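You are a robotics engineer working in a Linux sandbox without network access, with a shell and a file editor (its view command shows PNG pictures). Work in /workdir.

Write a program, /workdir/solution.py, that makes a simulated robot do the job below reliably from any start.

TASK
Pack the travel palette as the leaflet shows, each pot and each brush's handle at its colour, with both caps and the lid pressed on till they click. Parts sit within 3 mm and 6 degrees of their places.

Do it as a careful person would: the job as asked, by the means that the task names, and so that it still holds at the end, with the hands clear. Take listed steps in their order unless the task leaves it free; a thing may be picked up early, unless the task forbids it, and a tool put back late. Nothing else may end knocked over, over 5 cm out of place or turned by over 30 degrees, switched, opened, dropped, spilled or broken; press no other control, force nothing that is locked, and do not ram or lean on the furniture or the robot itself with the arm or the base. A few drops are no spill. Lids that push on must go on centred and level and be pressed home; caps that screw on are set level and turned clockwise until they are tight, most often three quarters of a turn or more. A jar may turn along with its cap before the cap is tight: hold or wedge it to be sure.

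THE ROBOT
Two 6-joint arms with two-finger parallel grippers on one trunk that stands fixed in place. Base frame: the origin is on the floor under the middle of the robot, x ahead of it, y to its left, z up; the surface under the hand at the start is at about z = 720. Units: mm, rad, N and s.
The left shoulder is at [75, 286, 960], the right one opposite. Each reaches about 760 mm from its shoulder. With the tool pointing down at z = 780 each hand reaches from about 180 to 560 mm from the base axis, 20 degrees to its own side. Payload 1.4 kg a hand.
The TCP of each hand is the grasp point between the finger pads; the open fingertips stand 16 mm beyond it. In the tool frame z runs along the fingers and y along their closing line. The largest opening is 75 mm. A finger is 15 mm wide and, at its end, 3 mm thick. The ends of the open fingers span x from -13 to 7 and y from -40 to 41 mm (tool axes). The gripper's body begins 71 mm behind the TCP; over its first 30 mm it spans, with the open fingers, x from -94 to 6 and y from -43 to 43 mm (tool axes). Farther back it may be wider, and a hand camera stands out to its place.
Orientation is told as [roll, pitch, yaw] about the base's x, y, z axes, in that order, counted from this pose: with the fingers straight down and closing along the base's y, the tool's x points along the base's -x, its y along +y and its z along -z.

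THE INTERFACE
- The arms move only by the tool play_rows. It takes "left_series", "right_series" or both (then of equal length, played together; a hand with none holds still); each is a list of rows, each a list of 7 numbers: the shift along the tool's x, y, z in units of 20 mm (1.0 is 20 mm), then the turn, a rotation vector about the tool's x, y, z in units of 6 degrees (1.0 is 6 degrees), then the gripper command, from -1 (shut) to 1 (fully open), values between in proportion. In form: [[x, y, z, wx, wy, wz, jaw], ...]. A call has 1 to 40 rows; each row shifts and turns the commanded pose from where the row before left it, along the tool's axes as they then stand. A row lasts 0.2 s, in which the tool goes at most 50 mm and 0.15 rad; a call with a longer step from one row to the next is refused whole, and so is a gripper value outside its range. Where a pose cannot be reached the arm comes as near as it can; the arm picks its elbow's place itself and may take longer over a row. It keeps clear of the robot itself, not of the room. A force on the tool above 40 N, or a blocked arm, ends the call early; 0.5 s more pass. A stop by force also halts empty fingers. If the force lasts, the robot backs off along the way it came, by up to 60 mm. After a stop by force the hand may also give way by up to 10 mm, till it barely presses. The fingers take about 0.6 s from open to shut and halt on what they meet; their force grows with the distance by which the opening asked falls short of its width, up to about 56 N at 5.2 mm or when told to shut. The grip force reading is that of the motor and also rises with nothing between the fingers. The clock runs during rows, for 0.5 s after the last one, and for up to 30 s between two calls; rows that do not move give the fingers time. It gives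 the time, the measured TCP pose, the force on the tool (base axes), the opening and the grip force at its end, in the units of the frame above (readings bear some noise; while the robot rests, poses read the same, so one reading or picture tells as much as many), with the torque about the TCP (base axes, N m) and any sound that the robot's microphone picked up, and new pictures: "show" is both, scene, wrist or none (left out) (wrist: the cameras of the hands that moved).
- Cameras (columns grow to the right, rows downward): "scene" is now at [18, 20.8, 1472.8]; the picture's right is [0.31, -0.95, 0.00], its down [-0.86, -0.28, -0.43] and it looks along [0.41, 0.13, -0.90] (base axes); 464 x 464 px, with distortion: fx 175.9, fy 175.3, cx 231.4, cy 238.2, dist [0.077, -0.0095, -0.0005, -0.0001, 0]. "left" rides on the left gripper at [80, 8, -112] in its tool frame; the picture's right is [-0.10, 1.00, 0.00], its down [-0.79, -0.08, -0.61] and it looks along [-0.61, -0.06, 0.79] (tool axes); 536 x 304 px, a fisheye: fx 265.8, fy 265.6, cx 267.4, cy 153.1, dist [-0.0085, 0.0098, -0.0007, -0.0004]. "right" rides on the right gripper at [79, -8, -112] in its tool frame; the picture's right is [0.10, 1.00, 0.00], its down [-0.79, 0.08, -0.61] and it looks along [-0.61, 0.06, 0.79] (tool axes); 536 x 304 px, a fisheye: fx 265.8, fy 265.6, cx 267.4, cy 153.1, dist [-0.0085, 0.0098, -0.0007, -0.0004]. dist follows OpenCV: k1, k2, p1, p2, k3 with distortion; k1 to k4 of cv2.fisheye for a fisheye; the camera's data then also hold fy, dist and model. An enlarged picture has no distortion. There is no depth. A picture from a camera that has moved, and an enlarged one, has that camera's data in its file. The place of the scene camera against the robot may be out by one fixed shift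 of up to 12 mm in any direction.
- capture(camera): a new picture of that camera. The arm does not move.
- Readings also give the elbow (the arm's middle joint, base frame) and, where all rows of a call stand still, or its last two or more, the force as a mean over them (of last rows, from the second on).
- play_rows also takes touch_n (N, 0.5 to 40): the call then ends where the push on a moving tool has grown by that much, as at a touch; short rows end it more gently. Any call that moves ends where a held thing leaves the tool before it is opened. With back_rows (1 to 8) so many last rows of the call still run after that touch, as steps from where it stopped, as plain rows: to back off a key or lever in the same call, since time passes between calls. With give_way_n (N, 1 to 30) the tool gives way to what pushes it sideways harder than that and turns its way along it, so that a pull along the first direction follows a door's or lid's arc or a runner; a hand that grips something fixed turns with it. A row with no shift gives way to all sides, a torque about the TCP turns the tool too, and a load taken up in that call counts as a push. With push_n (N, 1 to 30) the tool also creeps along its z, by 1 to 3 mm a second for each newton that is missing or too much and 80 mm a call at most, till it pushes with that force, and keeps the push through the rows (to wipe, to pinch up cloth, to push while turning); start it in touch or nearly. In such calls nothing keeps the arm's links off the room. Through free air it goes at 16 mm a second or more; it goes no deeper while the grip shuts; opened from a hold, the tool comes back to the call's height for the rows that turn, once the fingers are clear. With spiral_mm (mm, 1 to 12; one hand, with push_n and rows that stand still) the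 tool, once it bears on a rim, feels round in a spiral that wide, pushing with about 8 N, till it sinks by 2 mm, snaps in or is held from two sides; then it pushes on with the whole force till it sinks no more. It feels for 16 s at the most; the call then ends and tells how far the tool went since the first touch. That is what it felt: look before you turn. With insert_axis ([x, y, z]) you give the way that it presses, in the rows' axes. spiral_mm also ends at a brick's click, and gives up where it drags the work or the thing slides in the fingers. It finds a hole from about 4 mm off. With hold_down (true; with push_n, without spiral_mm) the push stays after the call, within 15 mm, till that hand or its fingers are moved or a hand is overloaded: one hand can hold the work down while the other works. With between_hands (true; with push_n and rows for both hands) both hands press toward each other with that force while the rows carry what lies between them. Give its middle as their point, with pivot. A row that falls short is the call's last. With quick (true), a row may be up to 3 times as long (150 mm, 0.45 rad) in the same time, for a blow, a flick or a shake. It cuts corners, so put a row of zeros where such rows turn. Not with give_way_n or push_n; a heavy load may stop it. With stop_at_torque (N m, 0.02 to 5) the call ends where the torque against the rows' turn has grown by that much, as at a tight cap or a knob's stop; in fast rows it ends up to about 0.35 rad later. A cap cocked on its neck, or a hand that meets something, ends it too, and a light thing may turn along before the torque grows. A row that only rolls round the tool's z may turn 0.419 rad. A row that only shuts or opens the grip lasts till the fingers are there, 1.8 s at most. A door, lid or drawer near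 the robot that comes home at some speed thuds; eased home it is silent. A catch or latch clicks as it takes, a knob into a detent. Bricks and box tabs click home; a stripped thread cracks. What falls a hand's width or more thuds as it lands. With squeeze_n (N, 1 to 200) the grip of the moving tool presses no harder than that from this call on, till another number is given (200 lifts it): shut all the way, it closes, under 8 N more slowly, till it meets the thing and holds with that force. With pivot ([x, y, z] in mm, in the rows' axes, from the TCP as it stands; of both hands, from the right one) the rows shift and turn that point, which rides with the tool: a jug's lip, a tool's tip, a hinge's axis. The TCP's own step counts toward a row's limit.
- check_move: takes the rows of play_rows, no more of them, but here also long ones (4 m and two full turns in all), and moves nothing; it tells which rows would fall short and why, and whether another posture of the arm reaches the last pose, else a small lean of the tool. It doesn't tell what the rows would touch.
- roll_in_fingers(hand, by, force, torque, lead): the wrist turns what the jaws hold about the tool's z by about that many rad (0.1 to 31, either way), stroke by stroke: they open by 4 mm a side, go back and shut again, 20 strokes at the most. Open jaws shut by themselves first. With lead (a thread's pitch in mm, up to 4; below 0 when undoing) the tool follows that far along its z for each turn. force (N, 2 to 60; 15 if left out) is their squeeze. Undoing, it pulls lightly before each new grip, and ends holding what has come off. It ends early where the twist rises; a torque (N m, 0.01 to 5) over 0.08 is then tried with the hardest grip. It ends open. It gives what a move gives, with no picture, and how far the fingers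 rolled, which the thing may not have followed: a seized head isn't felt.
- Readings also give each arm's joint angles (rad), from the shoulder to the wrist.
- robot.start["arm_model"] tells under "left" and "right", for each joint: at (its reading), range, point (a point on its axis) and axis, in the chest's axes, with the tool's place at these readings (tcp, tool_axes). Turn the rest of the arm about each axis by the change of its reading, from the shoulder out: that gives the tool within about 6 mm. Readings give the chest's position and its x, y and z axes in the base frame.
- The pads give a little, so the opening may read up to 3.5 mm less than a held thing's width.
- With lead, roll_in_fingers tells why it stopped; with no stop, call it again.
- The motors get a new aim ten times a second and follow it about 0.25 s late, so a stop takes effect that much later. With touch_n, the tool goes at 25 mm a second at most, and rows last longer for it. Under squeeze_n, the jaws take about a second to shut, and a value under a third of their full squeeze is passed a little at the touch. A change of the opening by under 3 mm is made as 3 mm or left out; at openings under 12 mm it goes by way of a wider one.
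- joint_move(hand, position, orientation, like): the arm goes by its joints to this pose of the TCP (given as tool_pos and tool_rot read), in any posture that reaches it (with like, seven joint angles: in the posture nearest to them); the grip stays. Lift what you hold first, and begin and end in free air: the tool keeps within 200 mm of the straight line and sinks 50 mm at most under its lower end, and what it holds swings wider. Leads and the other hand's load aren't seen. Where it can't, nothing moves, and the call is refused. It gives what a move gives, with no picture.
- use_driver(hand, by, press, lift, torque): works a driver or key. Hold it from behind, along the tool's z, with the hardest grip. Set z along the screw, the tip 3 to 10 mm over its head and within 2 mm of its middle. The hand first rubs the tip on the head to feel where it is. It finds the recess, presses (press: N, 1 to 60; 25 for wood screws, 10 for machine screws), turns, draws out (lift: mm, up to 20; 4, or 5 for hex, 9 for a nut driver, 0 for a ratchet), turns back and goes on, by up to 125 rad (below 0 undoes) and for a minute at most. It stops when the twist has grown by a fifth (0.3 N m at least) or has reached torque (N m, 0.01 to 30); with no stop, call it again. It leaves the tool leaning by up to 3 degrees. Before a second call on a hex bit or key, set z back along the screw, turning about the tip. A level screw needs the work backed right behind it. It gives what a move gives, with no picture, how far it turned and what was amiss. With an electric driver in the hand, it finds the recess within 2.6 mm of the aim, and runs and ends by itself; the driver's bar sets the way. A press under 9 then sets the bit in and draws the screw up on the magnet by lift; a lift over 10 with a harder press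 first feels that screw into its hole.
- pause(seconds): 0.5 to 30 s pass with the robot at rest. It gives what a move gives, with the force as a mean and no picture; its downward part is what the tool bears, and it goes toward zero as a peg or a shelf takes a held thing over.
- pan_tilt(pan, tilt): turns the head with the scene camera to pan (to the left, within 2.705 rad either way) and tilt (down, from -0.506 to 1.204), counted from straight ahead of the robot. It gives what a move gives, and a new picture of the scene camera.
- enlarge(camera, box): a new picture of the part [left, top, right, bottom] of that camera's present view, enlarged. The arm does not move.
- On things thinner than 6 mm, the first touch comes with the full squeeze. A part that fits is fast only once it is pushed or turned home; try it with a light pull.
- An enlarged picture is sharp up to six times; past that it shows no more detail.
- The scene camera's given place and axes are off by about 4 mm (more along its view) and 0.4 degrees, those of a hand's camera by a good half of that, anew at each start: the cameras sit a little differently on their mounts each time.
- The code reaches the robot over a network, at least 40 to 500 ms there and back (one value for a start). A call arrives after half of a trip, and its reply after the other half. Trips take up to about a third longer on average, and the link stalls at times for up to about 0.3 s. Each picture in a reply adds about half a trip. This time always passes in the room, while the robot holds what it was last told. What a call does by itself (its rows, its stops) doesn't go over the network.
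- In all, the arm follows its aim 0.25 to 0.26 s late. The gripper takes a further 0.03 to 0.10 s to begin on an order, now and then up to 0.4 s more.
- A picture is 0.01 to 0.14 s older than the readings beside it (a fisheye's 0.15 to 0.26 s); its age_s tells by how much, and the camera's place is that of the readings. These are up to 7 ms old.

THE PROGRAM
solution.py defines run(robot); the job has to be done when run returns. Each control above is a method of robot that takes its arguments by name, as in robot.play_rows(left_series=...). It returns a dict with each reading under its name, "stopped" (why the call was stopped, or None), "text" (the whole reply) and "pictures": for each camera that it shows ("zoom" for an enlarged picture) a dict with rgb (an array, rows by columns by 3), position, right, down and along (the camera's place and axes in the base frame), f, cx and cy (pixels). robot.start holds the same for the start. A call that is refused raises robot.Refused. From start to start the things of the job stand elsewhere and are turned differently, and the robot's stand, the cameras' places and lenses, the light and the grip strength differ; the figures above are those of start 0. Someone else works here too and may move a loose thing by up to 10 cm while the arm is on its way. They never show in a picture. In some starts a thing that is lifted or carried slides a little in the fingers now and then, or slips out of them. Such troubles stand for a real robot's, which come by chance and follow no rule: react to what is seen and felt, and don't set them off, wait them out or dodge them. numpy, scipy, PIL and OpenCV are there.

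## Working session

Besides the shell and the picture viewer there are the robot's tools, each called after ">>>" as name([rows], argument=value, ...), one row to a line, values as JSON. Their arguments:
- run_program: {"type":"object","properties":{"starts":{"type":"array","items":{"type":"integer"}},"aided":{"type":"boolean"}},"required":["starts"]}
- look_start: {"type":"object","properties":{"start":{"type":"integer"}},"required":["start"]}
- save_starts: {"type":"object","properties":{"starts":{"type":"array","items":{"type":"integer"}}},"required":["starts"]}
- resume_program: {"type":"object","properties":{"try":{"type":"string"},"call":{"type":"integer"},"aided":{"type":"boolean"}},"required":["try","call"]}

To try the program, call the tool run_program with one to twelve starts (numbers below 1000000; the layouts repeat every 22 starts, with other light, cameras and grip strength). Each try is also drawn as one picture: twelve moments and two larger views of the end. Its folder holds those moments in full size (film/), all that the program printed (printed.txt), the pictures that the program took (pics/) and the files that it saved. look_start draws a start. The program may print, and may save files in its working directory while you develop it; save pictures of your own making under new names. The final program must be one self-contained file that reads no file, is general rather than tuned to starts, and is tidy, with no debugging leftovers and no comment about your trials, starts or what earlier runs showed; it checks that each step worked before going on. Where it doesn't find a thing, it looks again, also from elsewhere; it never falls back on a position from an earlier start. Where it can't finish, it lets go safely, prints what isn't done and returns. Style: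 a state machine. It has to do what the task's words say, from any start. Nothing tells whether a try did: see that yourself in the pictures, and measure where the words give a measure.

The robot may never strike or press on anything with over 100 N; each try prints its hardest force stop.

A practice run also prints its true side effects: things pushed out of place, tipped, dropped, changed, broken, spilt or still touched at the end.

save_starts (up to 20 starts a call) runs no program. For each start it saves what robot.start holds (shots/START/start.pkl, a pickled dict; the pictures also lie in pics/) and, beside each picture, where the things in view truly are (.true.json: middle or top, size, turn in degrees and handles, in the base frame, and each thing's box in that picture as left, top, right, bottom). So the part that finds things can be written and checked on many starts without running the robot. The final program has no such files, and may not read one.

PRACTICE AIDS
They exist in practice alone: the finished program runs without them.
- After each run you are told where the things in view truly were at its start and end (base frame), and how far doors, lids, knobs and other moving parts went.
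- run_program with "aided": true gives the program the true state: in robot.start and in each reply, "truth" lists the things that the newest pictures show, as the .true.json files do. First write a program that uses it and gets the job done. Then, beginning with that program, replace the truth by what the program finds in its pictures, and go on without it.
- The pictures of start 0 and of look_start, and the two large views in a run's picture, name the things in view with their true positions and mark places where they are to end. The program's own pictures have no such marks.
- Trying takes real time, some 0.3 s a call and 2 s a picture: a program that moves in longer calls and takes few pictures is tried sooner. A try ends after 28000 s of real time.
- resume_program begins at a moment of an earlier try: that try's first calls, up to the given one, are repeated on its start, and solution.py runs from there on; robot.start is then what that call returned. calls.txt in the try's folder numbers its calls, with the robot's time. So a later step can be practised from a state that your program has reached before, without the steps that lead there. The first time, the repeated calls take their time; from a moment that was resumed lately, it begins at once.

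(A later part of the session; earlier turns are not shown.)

```bash
cd /workdir/dev && cat src/f_arm.py src/g_plan.py
```

```text
# ---------------------------------------------------------------- the arms

class Trouble(Exception):
    """A step didn't go as planned."""


class Dropped(Trouble):
    """The part left the fingers."""


# A finger in the tool's frame, from its tip back: z, far side x, thickness. Its near side is straight.
FINGER = np.array([(16, -5, 2.2), (12, -8, 2.6), (8, -11.9, 3.3), (4, -15.5, 4.0), (0, -18.7, 4.75),
                   (-6, -22.5, 5.8), (-12, -26.5, 6.8), (-25, -45, 12.15), (-40, -70, 18.6),
                   (-54, -94, 24.1), (-66, -94, 27)])
FINGER_NEAR, FULL_OPENING = 5.8, 75.0
GRIPPER_BODY = (-94, 7, -62, 62, -100, -60)
# Links' masses (kg) for the gravity term of the error model: upper arm, forearm, wrist, roll, gripper.
MASSES = (1.4, 1.0, 0.45, 0.4, 0.7)


def finger_slices(opening, side):
    return np.array([[(x, side * (opening / 2 + y), z) for x in (far, FINGER_NEAR) for y in (0, thick)]
                     for z, far, thick in FINGER])


def finger_outline(opening):
    """The fingers' edges as their own camera sees them against the background."""
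    edges = []
    for side in (1, -1):
        slices = finger_slices(opening, side)
        edges += [segment(a, b, 3) for a, b in zip(slices[1:9, 3], slices[2:10, 3])]
        edges += [segment(a, b, 3) for a, b in zip(slices[2:6, 0], slices[3:7, 0])]
    points, tangents = joined(edges)
    return lambda pose, eye: (pose(points), tangents @ pose.R.T)


def apply(matrices, vectors):
    return np.einsum("...ij,...j->...i", matrices, vectors)


def skew(v):
    return np.cross(np.eye(3), v[..., None, :])


class Linkage:
    """An arm's nominal kinematics, for many postures at once."""
    JOINTS = [0, 1, 3, 4, 5, 6]

    def __init__(self, start, hand):
        model, chest = start["arm_model"][hand], np.array(start["chest position"])
        self.at, self.limits, points, axes = (np.array(model[key])[self.JOINTS] for key in ("at", "range", "point", "axis"))
        self.points, self.axes = points + chest, unit(axes)
        u, _, v = np.linalg.svd(np.array(model["tool_axes"]).T)
        self.tool = Pose(np.array(model["tcp"]) + chest, u @ v)

    def chain(self, q):
        """The tool's positions and rotations, and the joints' points and axes."""
        R, shift, points, axes = np.tile(np.eye(3), (len(q), 1, 1)), np.zeros((len(q), 3)), [], []
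        for point, axis, angle in zip(self.points, self.axes, (q - self.at).T):
            points.append(R @ point + shift)
            axes.append(R @ axis)
            cross, angle = skew(axis), angle[:, None, None]
            R = R @ (np.eye(3) + np.sin(angle) * cross + (1 - np.cos(angle)) * (cross @ cross))
            shift = points[-1] - R @ point
        return R @ self.tool.p + shift, R @ self.tool.R, np.stack(points, 1), np.stack(axes, 1)

    @staticmethod
    def jacobian(p, points, axes):
        return np.concatenate([np.cross(axes, p[:, None] - points), axes], 2).transpose(0, 2, 1)

    def first_guess(self, p, R):
        def heading(v):
            return np.arctan2(v[..., 1], v[..., 0])
        q = np.tile([0, 0.7, 1.3, 1.3, self.at[4], 0], (len(p), 1))
        swung = heading(p - 200 * R[:, :, 2] - self.points[0]) - heading(self.points[3] - self.points[0])
        q[:, 0] = self.at[0] + swung * np.sign(self.axes[0, 2])
        rolled = heading(R[:, :, 1]) - heading(self.tool.R[:, 1]) - swung
        q[:, 5] = self.at[5] + rolled * np.sign(self.axes[5, 2])
        q[:, [0, 5]] = (q[:, [0, 5]] + np.pi) % (2 * np.pi) - np.pi
        return q

    def solve(self, p, R, q=None, rounds=12):
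        """Joint angles for tool poses, and by how much they miss."""
        q = self.first_guess(p, R) if q is None else q
        weight = np.r_[1, 1, 1, 200, 200, 200]
        for _ in range(rounds):
            reached, rotation, points, axes = self.chain(q)
            miss = np.c_[p - reached, turn_of(R @ rotation.transpose(0, 2, 1))] * weight
            if np.abs(miss).max() < 0.02:
                break
            J = self.jacobian(reached, points, axes) * weight[:, None]
            Jt = J.transpose(0, 2, 1)
            step = np.linalg.solve(Jt @ J + 30 * np.eye(6), Jt @ miss[..., None])[..., 0]
            q = np.clip(q + step / np.maximum(1, np.abs(step).max(1, keepdims=True) / 0.4), *self.limits.T)
        return q, norm(miss, axis=1)

    def error_terms(self, q, lash):
        """How the tool's true pose differs from its reading for one unit of each error of the arm."""
        p, R, points, axes = self.chain(q)
        J = self.jacobian(p, points, axes)
        centres = np.stack([points[:, 1:3].mean(1), points[:, 2:4].mean(1), points[:, 4], points[:, 5],
                            p - R @ [40, 0, 90]], 1)
        moments = np.cross(centres[:, None] - points[:, :, None], -9.81e-3 * Z) * np.triu(np.ones((6, 5)), -1)[..., None]
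        load = np.einsum("njmk,m,njk->nj", moments, MASSES, axes)[:, None]
        rigid = np.zeros((len(q), 6, 11))
        rigid[:, :, :6] = np.eye(6)
        rigid[:, :3, 3:6] = -skew(p - points[:, 0])
        rigid[:, 3:, 6:9] = R
        rigid[:, :3, 9:] = unit(np.diff(points[:, 1:4], axis=1)).transpose(0, 2, 1)
        return np.concatenate([J, J, J * load, J * np.tanh(load / 0.05), J * lash, rigid], 2)


# Deviations of those errors: passing ones, joint offsets, sag, play under load, play on reversal,
# the base's shift and tilt, the camera's turn on its mount, and the links' lengths.
PASSING = np.array([0.0025, 0.002, 0.003, 0.003, 0.002, 0.005])
ERROR_SPREAD = np.r_[PASSING, [0.035] * 6, 0, 0.003, 0.006, 0.02, 0.02, 0, 0, 0, 0, 0.01, 0.003, 0,
                     0.003, 0.0015, 0.0015, 0.0015, 0.002, 0.005, [7] * 3, [0.008] * 3, [0.004] * 3, 2, 2]


class Arm:
    """Moves one arm to true poses in the world, by way of a learnt model of its errors."""

    def __init__(self, robot, hand):
        self.robot, self.hand = robot, hand
        self.side = 1 if hand == "left" else -1
        self.links = Linkage(robot.start, hand)
        self.errors, self.doubt = np.zeros(len(ERROR_SPREAD)), np.diag(ERROR_SPREAD ** 2)
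        self.q, self.lash = self.links.at, np.zeros(6)
        self.read(robot.start)
        self.command, self.jaw = self.reading, 1.0
        self.mount = self.given_mount = self.reading.inv @ camera_pose(robot.start["pictures"][hand])
        self.balance, self.calibrated = np.ones(3), False
        self.least_opening, self.heard = None, ""

    def read(self, reply):
        self.opening = reply[self.hand + "_opening"]
        self.force = np.array(reply[self.hand + "_contact_force"])
        rotation = Rotation.from_euler("xyz", reply[self.hand + "_tool_rot"]).as_matrix() @ TOOL_DOWN
        self.take_reading(Pose(reply[self.hand + "_tool_pos"], rotation),
                          np.array(reply[self.hand + "_joint angles"])[Linkage.JOINTS])

    def take_reading(self, reading, near):
        q = self.links.solve(reading.p[None], reading.R[None], near[None])[0][0]
        keep = np.ones(len(self.errors))
        keep[:6] = np.exp(-(np.abs(q - self.q) + 0.3 * norm(q - self.q) + 0.002) / 0.15)
        self.errors *= keep
        self.doubt *= np.outer(keep, keep)
        self.doubt[:6, :6] += np.diag(PASSING ** 2 * (1 - keep[:6] ** 2))
        self.lash = np.clip(self.lash + (q - self.q) / 0.006, -1, 1)
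        self.reading, self.q = reading, q
        self.terms = self.links.error_terms(q[None], self.lash)[0]

    @property
    def tool(self):
        return self.reading.nudged(self.terms @ self.errors)

    @property
    def camera(self):
        return self.tool @ self.mount

    def learn(self, seen, true, information, leeway):
        """Updates the error model: a thing was seen at one pose and is, within a leeway, at another."""
        weight = np.linalg.solve(np.eye(6) + information @ np.diag(np.square(leeway)), information)
        lever = np.eye(6)
        lever[:3, 3:] = -skew(seen.p - self.tool.p)
        H, in_hand, before = lever @ self.terms, self.tool.inv @ seen, self.errors
        gain = self.doubt @ H.T @ np.linalg.solve(np.eye(6) + weight @ H @ self.doubt @ H.T, weight)
        for _ in range(3):
            self.errors = before + gain @ ((true - self.tool @ in_hand) + H @ (self.errors - before))
        self.doubt = self.doubt - gain @ H @ self.doubt
        self.doubt = (self.doubt + self.doubt.T) / 2

    def postures(self, p, R):
        """Joint angles that truly bring the tool to these poses, and by how much they miss."""
        q, _ = self.links.solve(p, R, rounds=7)
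        error = self.links.error_terms(q, np.zeros(6))[:, :, 6:] @ self.errors[6:]
        return self.links.solve(p - error[:, :3], turn(-error[:, 3:]) @ R, q, rounds=7)

    def reading_for(self, pose):
        """What the arm will read when the tool is truly at a pose."""
        near = norm((pose - self.tool) * [1, 1, 1, 100, 100, 100]) < 100
        reading, q = pose, self.q[None] if near else None
        for _ in range(3):
            q, _ = self.links.solve(reading.p[None], reading.R[None], q)
            errors = self.errors.copy()
            errors[:6] *= np.exp(-np.abs(q[0] - self.q) / 0.15)
            lash = np.clip(self.lash + (q[0] - self.q) / 0.006, -1, 1)
            reading = pose.nudged(-self.links.error_terms(q, lash)[0] @ errors)
        return reading

    def play(self, commands, **options):
        """Plays one row for each commanded pose; gives the reply."""
        rows = []
        for command in commands:
            step, self.command = self.command.inv @ command, command
            rows.append([float(v) for v in (*step.p / 20, *turn_of(step.R) / (6 * DEG), self.jaw)])
        reply = self.robot.play_rows(**{self.hand + "_series": rows}, **options)
        self.read(reply)
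        self.heard += str(reply.get("heard") or "")
        if reply["stopped"]:
            self.command = self.reading
        if self.least_opening and self.opening < self.least_opening:
            raise Dropped("the %s hand lost its part" % self.hand)
        return reply

    def glide(self, legs):
        """Commands straight legs (pose, mm a row) and comes to rest."""
        commands, last = [], self.command
        for command, pace in legs:
            step = command - last
            count = int(np.ceil(max(norm(step[:3]) / pace, norm(step[3:]) / 0.11, 1e-3)))
            commands += [last.toward(command, (i + 1) / count) for i in range(count)]
            last = command
        commands.append(last)
        for first in range(0, len(commands), 40):
            stopped = self.play(commands[first:first + 40])["stopped"]
            if stopped:
                raise Trouble("the %s arm was stopped: %s" % (self.hand, stopped))

    def move(self, *legs):
        """Goes through true poses (pose, mm a row) in free air."""
        legs = [(self.reading_for(pose), pace) for pose, pace in legs]
        for _ in range(3):
            self.glide(legs)
            miss, legs = self.command - self.reading, legs[-1:]
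            if norm(miss[:3]) < 8 and norm(miss[3:]) < 0.06:
                return
            self.command = self.reading
        raise Trouble("the %s arm falls short of its aim" % self.hand)

    def step(self, pose, pace=6):
        """Adds to the command what is still missing to a true pose nearby."""
        self.glide([(self.command.nudged(self.reading_for(pose) - self.reading), pace)])

    def settle(self, pose, tolerance, tries=4):
        """Works against the joints' friction till the tool is at a true pose."""
        for _ in range(tries):
            miss = pose - self.tool
            if norm(miss[:3]) < tolerance and norm(miss[3:]) < 0.012 * tolerance:
                break
            self.step(pose)

    def lower(self, pose):
        """Lowers the tool in short steps till it is at a pose or bears on something; gives the gap that is left."""
        slack = self.reading.p[2] - self.command.p[2]
        for _ in range(10):
            gap = self.tool.p[2] - pose.p[2]
            if gap < 0.7 or self.reading.p[2] - self.command.p[2] > slack + 7:
                break
            self.step(pose.shifted(Z * max(gap - 4.5, 0)))
        return self.tool.p[2] - pose.p[2]

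    def press(self, pose):
        """Pushes down ever harder at a pose till something clicks."""
        self.heard = ""
        for _ in range(12):
            self.step(Pose([*pose.p[:2], self.tool.p[2] - 5], pose.R))
            if self.force[2] > 30 or self.heard:
                break
        self.step(self.tool.shifted(Z * (self.reading.p[2] - self.command.p[2] - 3)), 10)
        return bool(self.heard)

    def set_opening(self, opening, **options):
        self.jaw, self.least_opening = float(np.clip(2 * opening / FULL_OPENING - 1, -1, 1)), None
        self.play([self.command] * 2, **options)

    def look(self, box=(124, 0, 412, 180)):
        """A view from the hand's camera, with the hand itself masked."""
        picture = self.robot.enlarge(camera=self.hand, box=list(box))["pictures"]["zoom"]
        self.take_reading(camera_pose(picture) @ self.given_mount.inv, self.q)
        view = View(picture, self.camera, self.balance)
        view.cover(view.free, self.tool(corners_of(GRIPPER_BODY)), 6)
        view.between_fingers = view.free.copy()
        for side in (1, -1):
            slices = self.tool(finger_slices(self.opening, side))
            for pair in zip(slices, slices[1:]):
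                view.cover(view.free, np.vstack(pair), 5 if self.calibrated else 14)
        return view

    def find_fingers(self, view):
        """Corrects the camera's place on its mount by where the open fingers show in a view."""
        outline, everywhere = finger_outline(self.opening), np.ones_like(view.free)
        start = slide_edges(view, outline, self.tool, 14, everywhere)
        fit = fit_edges(view, outline, start, spread(3, 0.002), (6, 4, 2, 2), everywhere, self.tool)
        shift = self.tool.inv(fit.pose.p)
        if fit.support < 0.75 or norm(shift) > 8:
            return False
        self.mount = self.mount.shifted(-shift)
        view.pose = self.camera
        return True

    def outline(self, opening):
        """Points of the hand that may touch something, in the tool's frame."""
        points = []
        for side in (1, -1):
            slices = finger_slices(opening, side)
            share = np.linspace(0, len(slices) - 1, 17)
            points += [np.stack([np.interp(share, np.arange(len(slices)), slices[:, corner, k]) for k in range(3)], 1)
                       for corner in range(4)]
        points.append(joined(rectangle(*GRIPPER_BODY[:4], GRIPPER_BODY[5], 5))[0])
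        points.append(self.mount(corners_of((-17, 17, -17, 17, -24, 4))))
        return np.vstack(points)


# ---------------------------------------------------------------- planning

WIDTH = {"pot": 34.3, "cap": 34.6, "brush": 9.2, "lid": 13.3}
SQUEEZE = {"pot": 25, "cap": 25, "brush": 20, "lid": 45}
PLACING_LEAN = {"pot": 28 * DEG, "cap": 18 * DEG, "brush": 30 * DEG, "lid": 15 * DEG}
STEP_COST, NO_WAY = 3.0, 1e3


def opening_to_take(part):
    return WIDTH[part.kind] + (15 if part.kind != "lid" else 26)


def opening_to_leave(part):
    return WIDTH[part.kind] + (7 if part.kind != "brush" else 5)


def grips(part):
    """Poses of the tool in the part's frame."""
    def grip(R, point, depth):
        return Pose(point - R[:, 2] * depth, R)

    def over(tip_z, pitch, depth):
        """Takes an upright thing about its axis, the lowest of the fingertips at tip_z."""
        lift = (16 - depth) * np.cos(pitch) + 5.5 * abs(np.sin(pitch))
        return grip(tool_axes(0, pitch), Z * (tip_z + lift), depth)
    pitches = np.radians(np.arange(-30, 53, 5))
    if part.kind == "cap":
        return [over(2.5 - CAP_HALF, pitch, 11) for pitch in pitches]
    if part.kind == "lid":
        return [over(2.5 - HANDLE_HALF[2], pitch, 9) for pitch in pitches]
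    if part.kind == "brush":
        return [grip(swing(X, Z) @ tool_axes(yaw, pitch), Z * station, 11)
                for yaw in (0, np.pi) for pitch in pitches for station in (-20, -5)]
    upright = [over(15.5 - POT_HALF, pitch, 4 if pitch < 38 * DEG else 8) for pitch in pitches]
    return upright + [grip(tool_axes(0, side * pitch * DEG), Z * 3, 7) for side in (1, -1) for pitch in range(55, 141, 5)]


def alike(part, pose):
    """All poses that put the part in the same place."""
    if part.kind == "brush":
        return [pose]
    if part.kind == "lid":
        return [pose, pose @ Pose(R=turn(Z * np.pi))]
    if abs(pose.axis[2]) < 0.5:
        across = unit(np.cross(Z, pose.axis))
        return [Pose(pose.p, np.c_[np.cross(y, pose.axis), y, pose.axis]) for y in (across, -across)]
    return [Pose(pose.p, swing(Z, pose.axis) @ turn(Z * spin)) for spin in np.radians(np.arange(0, 360, 12))]


def aligned(part, pose, like):
    """Of the poses that put the part in the same place, the one that is turned most like another."""
    if part.kind == "lid":
        return min(alike(part, pose), key=lambda other: norm((other - like)[3:]))
    return Pose(pose.p, swing(like.axis, pose.axis) @ like.R)


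@dataclass
class Move:
    """One pick and place: the part's poses before and after, and the tool's pose in the part's frame."""
    arm: Arm
    grip: Pose
    source: Pose
    place: Pose
    final: bool


class Planner:
    """Finds the cheapest chain of moves that takes a part to its place."""

    def __init__(self, arms, ground, part, others):
        self.arms, self.part, self.bare = arms, part, ground
        self.ground = ground.with_parts(others)
        self.grips = grips(part)

    def costs(self, arm, p, R, opening):
        """What it costs to have the tool at these poses: for reach, lean and want of room."""
        cost = np.full(len(p), NO_WAY)
        index = np.flatnonzero((R[:, 2, 2] < -0.62) & (norm((p - 240 * R[:, :, 2] - arm.links.points[0])[:, :2], axis=1) < 590))
        points = p[index, None] + arm.outline(opening) @ R[index].transpose(0, 2, 1)
        room = {margin: (points[..., 2] - self.ground.under(points, margin)).min(1) for margin in (1, 3, 6, 10)}
        crowding = 2.5 * (room[3] < 1) + 0.8 * (room[6] < 1) + 0.3 * (room[10] < 1)
        index, crowding = index[room[1] > 0.5], crowding[room[1] > 0.5]
        if len(index):
            q, miss = arm.postures(p[index] + 25 * Z, R[index])
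            slack = np.minimum(q - arm.links.limits[:, 0], arm.links.limits[:, 1] - q)
            lean = np.arccos(np.clip(-R[index, 2, 2], -1, 1))
            total = (crowding + (lean / (28 * DEG)) ** 2 + 0.3 * (R[index, 2, 0] > 0.05)
                     + 0.25 * q[:, 5] ** 2 + 8 * np.clip(0.8 - q[:, 2], 0, 1) ** 2 + 12 * np.clip(0.3 - slack, 0, 1).max(1) ** 2)
            cost[index] = np.where((miss < 1) & (q[:, 2] > 0.3) & (slack.min(1) > 0.04), total, NO_WAY)
        return cost

    def table(self, arm, poses, opening, extra=0.0):
        """For each grip, the cheapest of these poses of the part: costs and poses."""
        R, p = np.array([pose.R for pose in poses])[:, None], np.array([pose.p for pose in poses])[:, None]
        tool_p = p + apply(R, np.array([grip.p for grip in self.grips]))
        tool_R = R @ np.array([grip.R for grip in self.grips])
        cost = self.costs(arm, tool_p.reshape(-1, 3), tool_R.reshape(-1, 3, 3), opening).reshape(len(poses), -1)
        cost += np.reshape(extra, (-1, 1))
        return cost.min(0), [poses[i] for i in cost.argmin(0)]

    def spots(self, count):
        """Free, flat spots on the board that are near to both arms."""
        grid = np.array(list(itertools.product(np.arange(-139, 140, 20), np.arange(-410, 200, 10), [0])), float)
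        points = self.bare.tray(grid)
        points = points[self.ground.under(points, 24) < BOARD_Z + 1]
        reach = np.max([norm((points - arm.links.points[0])[:, :2], axis=1) for arm in self.arms], axis=0)
        chosen = []
        for point in points[np.argsort(reach + 60 * (self.ground.under(points, 55) > BOARD_Z + LIP + 2))]:
            if len(chosen) < count and all(norm(point - other) > 45 for other in chosen):
                chosen.append(point)
        return chosen

    def set_on(self, spot, R):
        return Pose(spot - Z * (self.part.shape.hull @ R[2]).min(), R)

    def stations(self, count):
        """Resting places on the way: the poses there, and (pose, cost) for each way to set the part down."""
        stations, toppled = [], self.part.pose.axis[2] < 0.5
        for spot in self.spots(count):
            upright = alike(self.part, self.set_on(spot, np.eye(3)))
            leans = (0, -8, 8, -16, 16) if toppled else (0,)
            stations.append((upright, [(self.set_on(spot, pose.R @ turn(Y * lean * DEG)), (lean / 10) ** 2)
                                       for pose in upright for lean in leans]))
            for heading in np.radians(np.arange(0, 360, 30)) if toppled else ():
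                lying = alike(self.part, self.set_on(spot, turn(Z * heading) @ swing(Z, X)))
                leans = (0,) if self.part.pose.axis[2] > -0.5 else (0, -10, 10)
                stations.append((lying, [(self.set_on(spot, pose.R @ turn(Y * lean * DEG)), (lean / 10) ** 2)
                                         for pose in lying for lean in leans]))
        return stations

    def first_move(self, goal, spots=0):
        """The first move of the cheapest chain by way of so many spots, and the chain's cost."""
        part = self.part
        goals = alike(part, goal)
        if part.kind == "brush":
            goals = [aligned(part, goal, part.pose)]
        stations = [(alike(part, part.pose), []), *self.stations(spots), ([], [(pose, 0) for pose in goals])]
        steepness = np.array([angle_between((goals[0] @ grip).axis, -Z) for grip in self.grips]) / PLACING_LEAN[part.kind]
        best, first = np.full((len(stations),) * 2, NO_WAY), {}
        for arm in self.arms:
            leave = {i: self.table(arm, poses, opening_to_take(part)) for i, (poses, _) in enumerate(stations) if poses}
            arrive = {j: self.table(arm, [way[0] for way in ways], opening_to_leave(part), [way[1] for way in ways])
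                      for j, (_, ways) in enumerate(stations) if ways}
            for i, j in itertools.product(leave, arrive):
                final = j == len(stations) - 1
                total = leave[i][0] + arrive[j][0] + STEP_COST + final * np.minimum(steepness, 3) ** 4
                k = total.argmin()
                if total[k] < best[i, j]:
                    best[i, j] = total[k]
                    first[i, j] = Move(arm, self.grips[k], leave[i][1][k], arrive[j][1][k], final)
        rest = np.r_[np.full(len(stations) - 1, NO_WAY), 0]
        for _ in range(4):
            rest = np.minimum(rest, (best + rest).min(1))
        j = 1 + (best[0] + rest)[1:].argmin()
        return (first[0, j], rest[0]) if rest[0] < NO_WAY else (None, NO_WAY)

    def plan(self, goal):
        move, cost = self.first_move(goal)
        for spots in () if self.part.slim else (2, 6):
            if cost > 2 * STEP_COST + (0.5 if spots == 2 else 14):
                move, cost = self.first_move(goal, spots)
        return move
```

```bash
cd /workdir/dev && cat src/h_task.py z_debug.py
```

```text
# ---------------------------------------------------------------- the head

class Head:
    """The scene camera; the tray tells by how much its given pose is off."""

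    def __init__(self, robot):
        self.robot, self.correction, self.balance, self.wide = robot, Pose(), np.ones(3), None

    def face(self, point):
        pan = float(np.arctan2(point[1] - 60, point[0]))
        self.wide = self.robot.pan_tilt(pan=pan, tilt=1.0)["pictures"]["scene"]

    def look(self, frame, area):
        """An enlarged view of an area (x0, x1, y0, y1) in a frame."""
        wide = self.wide
        local = (self.correction @ camera_pose(wide)).inv(frame(corners_of((*area, 0, 10))))
        matrix = np.array([[wide["f"], 0, wide["cx"]], [0, wide["fy"], wide["cy"]], [0, 0, 1]])
        pixels = cv2.projectPoints(local, np.zeros(3), np.zeros(3), matrix, np.array(wide["dist"]))[0][:, 0]
        box = np.clip(np.r_[pixels.min(0), pixels.max(0)], 0, len(wide["rgb"]) - 1)
        picture = self.robot.enlarge(camera="scene", box=[int(v) for v in box])["pictures"]["zoom"]
        return View(picture, self.correction @ camera_pose(picture), self.balance)


# ---------------------------------------------------------------- the job

TRAY_AREA = (-170, 170, -190, 190)
SURVEY_AREAS = (TRAY_AREA, (-200, 240, -470, -170), (-170, 170, 170, 480))
TRAY_TURNS = np.radians(np.arange(-12, 13, 3))
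WIDE_BOX = (100, 20, 436, 200)
FOUND, HOVER, CLEARANCE = 1.05, 45.0, 22.0
# How far above its place a part is still clear of what takes it.
ENTRY = {"pot": DECK - WELL_FLOOR, "cap": 8.0, "brush": RIB_TOP - NOTCH + 2, "lid": LIP - LEDGE}


class Packer:
    """The state machine: each state is a method that gives the next one."""

    def __init__(self, robot):
        self.robot, self.head, self.parts = robot, Head(robot), leaflet_parts()
        self.arms = [Arm(robot, "left"), Arm(robot, "right")]
        self.stowed = {arm: None for arm in self.arms}
        self.tray = self.ground = self.part = self.move = self.held = None
        self.troubles = self.retries = 0

    def run(self):
        state = self.find_tray
        while state:
            try:
                state = state()
            except (Trouble, self.robot.Refused) as trouble:
                print("Trouble in %s: %s" % (state.__name__, trouble))
                self.troubles += 1
                state = self.recover if self.troubles < 6 else None

    # ---- moving about

    def others(self, part):
        return [other for other in self.parts if other is not part and other.pose is not None]

    def travel(self, arm, pose):
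        """Rises over all that is in the way, goes across and comes down at a pose."""
        start, load = arm.tool, self.held if arm.least_opening else None
        q, _ = arm.postures(pose.p[None], pose.R[None])
        shares = np.linspace(0, 1, 2 + int(np.abs(q[0] - arm.q).max() / 1.6))[1:-1]
        turns = arm.links.chain(arm.q + shares[:, None] * (q - arm.q))[1] if len(shares) else []
        way = [start] + [Pose(start.toward(pose, share).p, R) for share, R in zip(shares, turns)] + [pose]
        points = arm.outline(FULL_OPENING)
        if load:
            points = np.vstack([points, load(self.part.shape.skin), load(np.vstack(self.part.shape.solids))])
        ground = self.ground.with_parts(self.others(self.part if load else None))
        steps = [a.toward(b, share) for a, b in zip(way, way[1:]) for share in np.linspace(0, 1, 25)]
        height = max(step.p[2] + (ground.under(step(points), 15) - step(points)[:, 2]).max() for step in steps) + CLEARANCE
        legs = [(point.shifted(Z * max(height - point.p[2], 0)), 35) for point in way]
        arm.move((legs[0][0], 18), *legs[1:], (pose, 18))
        self.stowed[arm] = None

    def stow(self, arm, where):
        """Takes an arm to the side ("aside") or out of the head's sight ("parked")."""
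        if self.stowed[arm] in (where, "parked"):
            return
        legs = [(arm.tool.shifted(Z * max(880 - arm.tool.p[2], 0)), 25)] if self.stowed[arm] is None else []
        legs.append((Pose([300, arm.side * 440, 930], tool_axes(arm.side * 30 * DEG, 0)), 45))
        if where == "parked":
            legs.append((Pose([30, arm.side * 590, 950], tool_axes(arm.side * 90 * DEG, 0)), 45))
        arm.move(*legs)
        self.stowed[arm] = where

    def call_on(self, arm):
        """Makes room for an arm and brings it out."""
        for other in self.arms:
            if other is not arm:
                self.stow(other, "aside")
        if self.stowed[arm] == "parked":
            self.stowed[arm] = "aside"
            arm.move((Pose([300, arm.side * 440, 930], tool_axes(arm.side * 30 * DEG, 0)), 45))

    def viewpoint(self, arm, point, height, turned=0.0, least_pitch=0.0):
        """A pose at a height over the board from which the hand's camera sees a point."""
        offset = point - arm.links.points[0]
        yaw = np.arctan2(offset[1], offset[0]) + turned
        for pitch in np.arange(least_pitch, 50 * DEG, 5 * DEG):
            R = tool_axes(yaw, pitch)
            eye, ray = R @ arm.mount.p, R @ [-0.48, 0, 0.88]
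            pose = Pose(point - eye - ray * (point[2] - eye[2] - BOARD_Z - height) / ray[2], R)
            q, miss = arm.postures(pose.p[None], R[None])
            if miss[0] < 1 and q[0, 2] > 0.6:
                return pose
        raise Trouble("the %s hand can't get a view" % arm.hand)

    # ---- looking

    def unhidden(self, view, part):
        """The mask of a view without the parts that may hide this one (or the tray, for None)."""
        free = view.free.copy()
        for other in self.others(part):
            if part is None or view.depth(other.pose.p) < view.depth(part.pose.p) - 8:
                view.cover(free, other.pose(other.shape.hull), 4)
        return free

    def anchor(self, arm, view):
        """Learns the arm's errors from the tray, if a view shows enough of it."""
        free = self.unhidden(view, None)
        if view.shows(TRAY_MARKS(self.tray, view.pose.p)[0], free).sum() < 50:
            return False
        near = slide_edges(view, TRAY_MARKS, self.tray, 14, free)
        fit = fit_tray(view, near, spread(10, 0.04), free) if arm.calibrated else Fit(near)
        if fit.support < 0.7:
            rough = search_tray(view, self.tray, 50, TRAY_TURNS)
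            if rough:
                fit = max(fit, fit_tray(view, rough, spread(30, 0.1), free, 8), key=lambda fit: fit.support)
        if fit.support < 0.55 or fit.matched < 60:
            return False
        gains = white_balance(view, fit.pose) if not arm.calibrated else None
        arm.balance = arm.balance if gains is None else gains
        arm.learn(fit.pose, self.tray, fit.information, np.r_[[0.2] * 3, [0.001] * 3])
        view.pose = arm.camera
        return True

    def sight(self, view, part, slack):
        """Finds a part near its last known place or, failing that, anywhere in a view."""
        free = self.unhidden(view, part)
        if part.slim:
            poses = [part.pose.nudged(np.r_[0, 0, 0, Z * angle * DEG]) for angle in (0, -2, 2, -5, 5)]
        else:
            poses = [part.pose] + [Pose(part.pose.p, R) for R in stances(part)] * (slack > 10)
        fits = best_stances(view, part, poses, self.ground, free, slack)
        if not fits or fits[0].score < FOUND:
            twins = [other for other in self.others(part) if other.paint == part.paint and other.slim == part.slim]
            fits = [fit for fit in search_part(view, part, self.ground, view.free)
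                    if all(norm(fit.pose.p - twin.pose.p) > 22 for twin in twins)]
        return fits[0] if fits and fits[0].score >= FOUND else None

    def track(self, arm, view, part, slack):
        """Measures a loose part in a hand's view, and learns from the ground that it rests on."""
        fit = self.sight(view, part, slack)
        if fit is None:
            return False
        fit = fit_part(view, part, fit.pose, spread(10, 0.1), self.unhidden(view, part))
        in_hand, rest = arm.tool.inv @ fit.pose, self.ground.seated(part, fit.pose)
        if rest:
            across = 3 if norm(rest.p - part.pose.p) < 12 and not part.slim else 300
            arm.learn(fit.pose, Pose([*part.pose.p[:2], rest.p[2]], rest.R), fit.information,
                      np.array([across, across, 1, 0.015, 0.015, 3]))
            view.pose = arm.camera
        part.pose = self.ground.seated(part, arm.tool @ in_hand) or arm.tool @ in_hand
        return True

    def inspect(self, arm):
        """Measures the tray and the held part in one view."""
        part, view = self.part, arm.look()
        expected = arm.tool @ self.held
        give = np.array([3, 0.8, 3, 0.03, 0.12, 0.03])
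        axes = np.kron(np.eye(2), arm.tool.R)
        poses = [expected.nudged(np.r_[0, 0, 0, arm.tool.R[:, 1] * angle * DEG]) for angle in (0, -8, 8)]
        fits = [fit_part(view, part, pose, axes @ np.diag(give ** -2.0) @ axes.T, view.free, expected)
                for pose in [expected] + [pose for _, pose in match_colours(view, part, poses, 8, view.free)[:2]]]
        fit = max(fits, key=lambda fit: fit.score)
        if fit.score < 0.8:
            raise Trouble("the %s doesn't show in the fingers" % part.name)
        self.held, part.pose = arm.tool.inv @ fit.pose, fit.pose
        anchored = self.anchor(arm, view)
        part.pose = arm.tool @ self.held
        return anchored

    def goal(self, part):
        """A part's place in the world; a cap's is on its pot as that stands."""
        goal = self.tray @ part.goal
        if part.kind == "cap":
            pot = next(other for other in self.parts if other.kind == "pot" and other.paint == part.paint)
            goal = Pose([*pot.pose.p[:2], goal.p[2]], goal.R)
        return goal

    def aim(self):
        """The tool's pose that puts the held part at its place."""
        planned = self.move.place @ self.move.grip @ self.held
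        return aligned(self.part, self.move.place, planned) @ self.held.inv

    # ---- the states

    def find_tray(self):
        for arm in self.arms:
            self.stow(arm, "parked")
        for y in (180, -120, 480):
            guess = Pose([440, y, BOARD_Z])
            self.head.face(guess.p)
            rough = search_tray(self.head.look(guess, (-230, 230, -280, 280)), guess, 200, TRAY_TURNS)
            if rough is None:
                continue
            self.head.face(rough.p)
            view = self.head.look(rough, TRAY_AREA)
            rough = search_tray(view, rough, 30, TRAY_TURNS) or rough
            fit = fit_tray(view, rough, spread(30, [0.02, 0.02, 0.1]), reach=3)
            if fit.support > 0.75:
                self.tray = Pose([*fit.pose.p[:2], BOARD_Z], swing(fit.pose.axis, Z) @ fit.pose.R)
                self.head.correction, self.head.balance = self.tray @ fit.pose.inv, white_balance(view, fit.pose)
                self.ground = Ground(self.tray)
                return self.survey
        raise Trouble("the tray isn't in sight")

    def survey(self):
        for arm in self.arms:
            self.stow(arm, "parked")
        loose, sightings = [part for part in self.parts if not part.packed], []
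        for area in SURVEY_AREAS:
            view = self.head.look(self.tray, area)
            for part in self.parts:
                if part.packed:
                    view.cover(view.free, part.pose(part.shape.hull), 2)
            sightings += [(part, fit) for part in loose for fit in search_part(view, part, self.ground, view.free)
                          if fit.score > FOUND]
        for part in loose:
            part.pose = None
        for part, fit in sorted(sightings, key=lambda sighting: -sighting[1].score):
            taken = any(other.slim == part.slim and norm(other.pose.p - fit.pose.p) < (9 if part.slim else 22)
                        for other in self.others(part))
            if part.pose is None and not taken:
                part.pose = self.ground.seated(part, fit.pose) or fit.pose
        return self.choose

    def choose(self):
        self.part = part = next((part for part in self.parts if not part.packed), None)
        if part is None:
            return self.finish
        if part.pose is None:
            raise Trouble("the %s isn't in sight" % part.name)
        self.move = Planner(self.arms, self.ground, part, self.others(part)).plan(self.goal(part))
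        if self.move is None:
            raise Trouble("there is no way to move the %s" % part.name)
        self.call_on(self.move.arm)
        return self.approach if self.move.arm.calibrated else self.calibrate

    def calibrate(self):
        arm, fingers, anchors = self.move.arm, False, 0
        arm.set_opening(FULL_OPENING)
        for y, height, turned, pitch in ((0, 140, 0, 0), (-50, 110, 30, 0), (50, 110, -30, 0), (0, 90, 0, 25)):
            point = self.tray([0, y + 20 + 50 * min(arm.side, 0), DECK])
            self.travel(arm, self.viewpoint(arm, point, height, turned * DEG, pitch * DEG))
            view = arm.look(WIDE_BOX)
            fingers = fingers or arm.find_fingers(view)
            anchors += self.anchor(arm, view)
        if not fingers or anchors < 2:
            raise Trouble("the %s hand couldn't find its bearings" % arm.hand)
        arm.calibrated = True
        return self.choose

    def approach(self):
        move, arm, part = self.move, self.move.arm, self.part
        arm.jaw = 2 * opening_to_take(part) / FULL_OPENING - 1
        self.travel(arm, (move.source @ move.grip).shifted(Z * HOVER))
        view = arm.look()
        self.anchor(arm, view)
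        if not self.track(arm, view, part, 22):
            raise Trouble("the %s isn't where it was" % part.name)
        source = aligned(part, part.pose, move.source)
        change, move.source = source - move.source, source
        return self.grasp if norm(change[:3]) < 10 and norm(change[3:]) < 0.2 else self.choose

    def grasp(self):
        move, arm, part = self.move, self.move.arm, self.part
        arm.step((move.source @ move.grip).shifted(Z * (HOVER - 8)), 10)
        arm.step((move.source @ move.grip).shifted(Z * 9), 10)
        if not self.track(arm, arm.look(), part, 6) or norm(part.pose.p - move.source.p) > 10:
            raise Trouble("the %s isn't between the fingers" % part.name)
        move.source = aligned(part, part.pose, move.source)
        arm.step((move.source @ move.grip).shifted(Z * 4))
        arm.settle(move.source @ move.grip, 1.2)
        arm.set_opening(0, squeeze_n=SQUEEZE[part.kind])
        if not -5 < arm.opening - WIDTH[part.kind] < 2.5:
            raise Trouble("the fingers didn't close on the %s" % part.name)
        held = arm.tool.inv @ move.source
        across = held.R @ held.R.T[:, 1] if part.kind != "lid" else held.R[:, 1] * np.sign(held.R[1, 1])
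        if part.kind != "lid":
            across = unit(Y - held.axis * held.axis[1])
        self.held = Pose(held.p * [1, 0, 1], swing(across, Y) @ held.R)
        arm.least_opening = 0.6 * arm.opening
        return self.carry

    def carry(self):
        arm, self.retries = self.move.arm, 0
        self.travel(arm, self.aim().shifted(Z * (ENTRY[self.part.kind] + 22)))
        return self.seat

    def seat(self):
        move, arm, part = self.move, self.move.arm, self.part
        entry = ENTRY[part.kind] if move.final else 4
        self.inspect(arm)
        arm.step(self.aim().shifted(Z * (entry + 12)))
        arm.settle(self.aim().shifted(Z * (entry + 5)), 1.5, 2)
        self.inspect(arm)
        arm.settle(self.aim().shifted(Z * (entry + 3)), 0.8)
        gap = arm.lower(self.aim().shifted(-Z))
        if move.final and part.kind in ("cap", "lid"):
            return self.press
        if gap > 4 and self.retries < 2:
            self.retries += 1
            arm.step(self.aim().shifted(Z * (entry + 22)), 10)
            return self.seat
        if gap > 4:
            raise Trouble("the %s stays %.0f mm above its place" % (part.name, gap))
        return self.release

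    def press(self):
        arm = self.move.arm
        if not arm.press(self.aim()):
            print("no click")
        return self.release

    def release(self):
        move, arm, part = self.move, self.move.arm, self.part
        part.pose, self.held = move.place, None
        arm.set_opening(opening_to_leave(part))
        there = arm.tool
        arm.step(there.shifted(Z * 12))
        arm.step(there.shifted(Z * 34), 10)
        return self.verify

    def verify(self):
        move, arm, part = self.move, self.move.arm, self.part
        view = arm.look()
        self.anchor(arm, view)
        if not move.final:
            if not self.track(arm, view, part, 22):
                raise Trouble("the %s isn't where it was put" % part.name)
            return self.choose
        fit = fit_part(view, part, part.pose, spread(3, 0.05), self.unhidden(view, part))
        miss = fit.pose - aligned(part, self.goal(part), fit.pose)
        part.pose, part.packed = fit.pose, True
        print("%s: packed" % part.name, np.round(miss[:3], 1), np.round(miss[3:] / DEG, 1), round(fit.support, 2), round(fit.colour, 2))
        return self.choose

    def recover(self):
        for arm in self.arms:
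            if self.stowed[arm] is None:
                arm.set_opening(min(arm.opening + 8, FULL_OPENING))
                arm.command = arm.reading
        self.held = None
        return self.survey if self.tray else self.find_tray

    def finish(self):
        for arm in self.arms:
            self.stow(arm, "parked")
        self.head.look(self.tray, TRAY_AREA)


def run(robot):
    Packer(robot).run()


# ======== development wrapper
import pickle, time, traceback
np.set_printoptions(precision=1, suppress=True, linewidth=220)
_LOG = []
class _Spy:
    def __init__(s, robot): s._r = robot; s.start = robot.start; s.Refused = robot.Refused; s.n = 0; s.t = 0; s.truth = {}
    def __getattr__(s, name):
        f = getattr(s._r, name)
        def call(**k):
            s.n += 1
            try: r = f(**k)
            except s.Refused as e:
                _LOG.append((name, k, str(e))); raise
            c = dict(r); c['pictures'] = {a: {**b, 'rgb': int(b['rgb'].sum())} for a, b in (r.get('pictures') or {}).items()}
            _LOG.append((name, k, c)); s.t = r.get('time_s', s.t)
            s.truth.update({t['name']: t for t in r.get('truth') or []})
            odd = {a: b for a, b in r.items() if b and ('sound' in a or 'hear' in a or a == 'stopped')}
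            if odd: print('   #%d' % s.n, odd)
            return r
        return call
def _yp(P): return '%d/%d' % (np.degrees(np.arctan2(-P.R[0, 1], P.R[1, 1])), np.degrees(np.arcsin(-P.R[2, 0])))
def _d(v): return np.r_[v[:3], np.degrees(v[3:])]
def _wrap(name, after):
    f = getattr(Packer, name)
    def g(self, *a, **k):
        r = f(self, *a, **k); after(self, r, *a); return r
    g.__name__ = name; setattr(Packer, name, g)
def _plan(P, r):
    m = P.move
    if m and P.part: print('#%d %.0fs PLAN %s %s %s>%s %s' % (P.robot.n, P.robot.t, P.part.name, m.arm.hand, _yp(m.source @ m.grip), _yp(m.place @ m.grip), 'final' if m.final else m.place.p))
_wrap('choose', _plan)
_wrap('survey', lambda P, r: print('#%d SURVEY tray' % P.robot.n, P.tray.p, [p.name for p in P.parts if p.pose is None]))
_wrap('grasp', lambda P, r: print('  #%d grasp open %.1f' % (P.robot.n, P.move.arm.opening), _d(P.held - P.move.grip.inv)))
_wrap('inspect', lambda P, r, a: print('  #%d inspect' % P.robot.n, r, 'held', _d(P.held - P.move.grip.inv), 'to go', _d(P.aim() - a.tool)))
_l = Arm.lower
def _lower(s, pose):
    b = _d(pose - s.tool); g = _l(s, pose); print('  #%d lower from' % s.robot.n, b, 'to', _d(pose - s.tool), 'F', s.force); return g
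Arm.lower = _lower
_SNAP = []
def _pp(P): return None if P is None else (P.p.copy(), P.R.copy())
_lk = Arm.look
def _look(s, *a, **k):
    v = _lk(s, *a, **k); P = PK; m = P.move
    _SNAP.append(dict(n=s.robot.n, hand=s.hand, tool=_pp(s.tool), mount=_pp(s.mount), opening=s.opening, balance=s.balance, calibrated=s.calibrated, q=s.q, lash=s.lash, reading=_pp(s.reading),
        parts=[(_pp(p.pose), p.packed) for p in P.parts], part=P.parts.index(P.part) if P.part else None, held=_pp(P.held), tray=_pp(P.tray), final=m and m.final,
        where=[f.name for f in traceback.extract_stack()[-4:-1]], truth={a: dict(b) for a, b in s.robot.truth.items() if 'shirt' not in a}))
    return v
Arm.look = _look
def run(robot):
    import sys, io
    global PK
    spy = _Spy(robot); t0 = time.process_time(); live = 'FAKE' not in globals(); out = sys.stdout
    if live: sys.stdout = io.StringIO()
    try:
        PK = Packer(spy); PK.run()
    except Exception: print('CRASH', traceback.format_exc())
    print('END calls %d time %.0f cpu %.0f packed %d' % (spy.n, spy.t, time.process_time() - t0, sum(p.packed for p in PK.parts)))
    if live:
        text, sys.stdout = sys.stdout.getvalue(), out
        open('debug.txt', 'w').write(text); pickle.dump(_SNAP, open('snap.pkl', 'wb')); pickle.dump((dict(robot.start), _LOG), open('log.pkl', 'wb'))
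        print('\n'.join([l[:110] for l in text.splitlines() if l[:5] in ('Troub', 'CRASH', 'END c', 'Not d')][-8:]))
```

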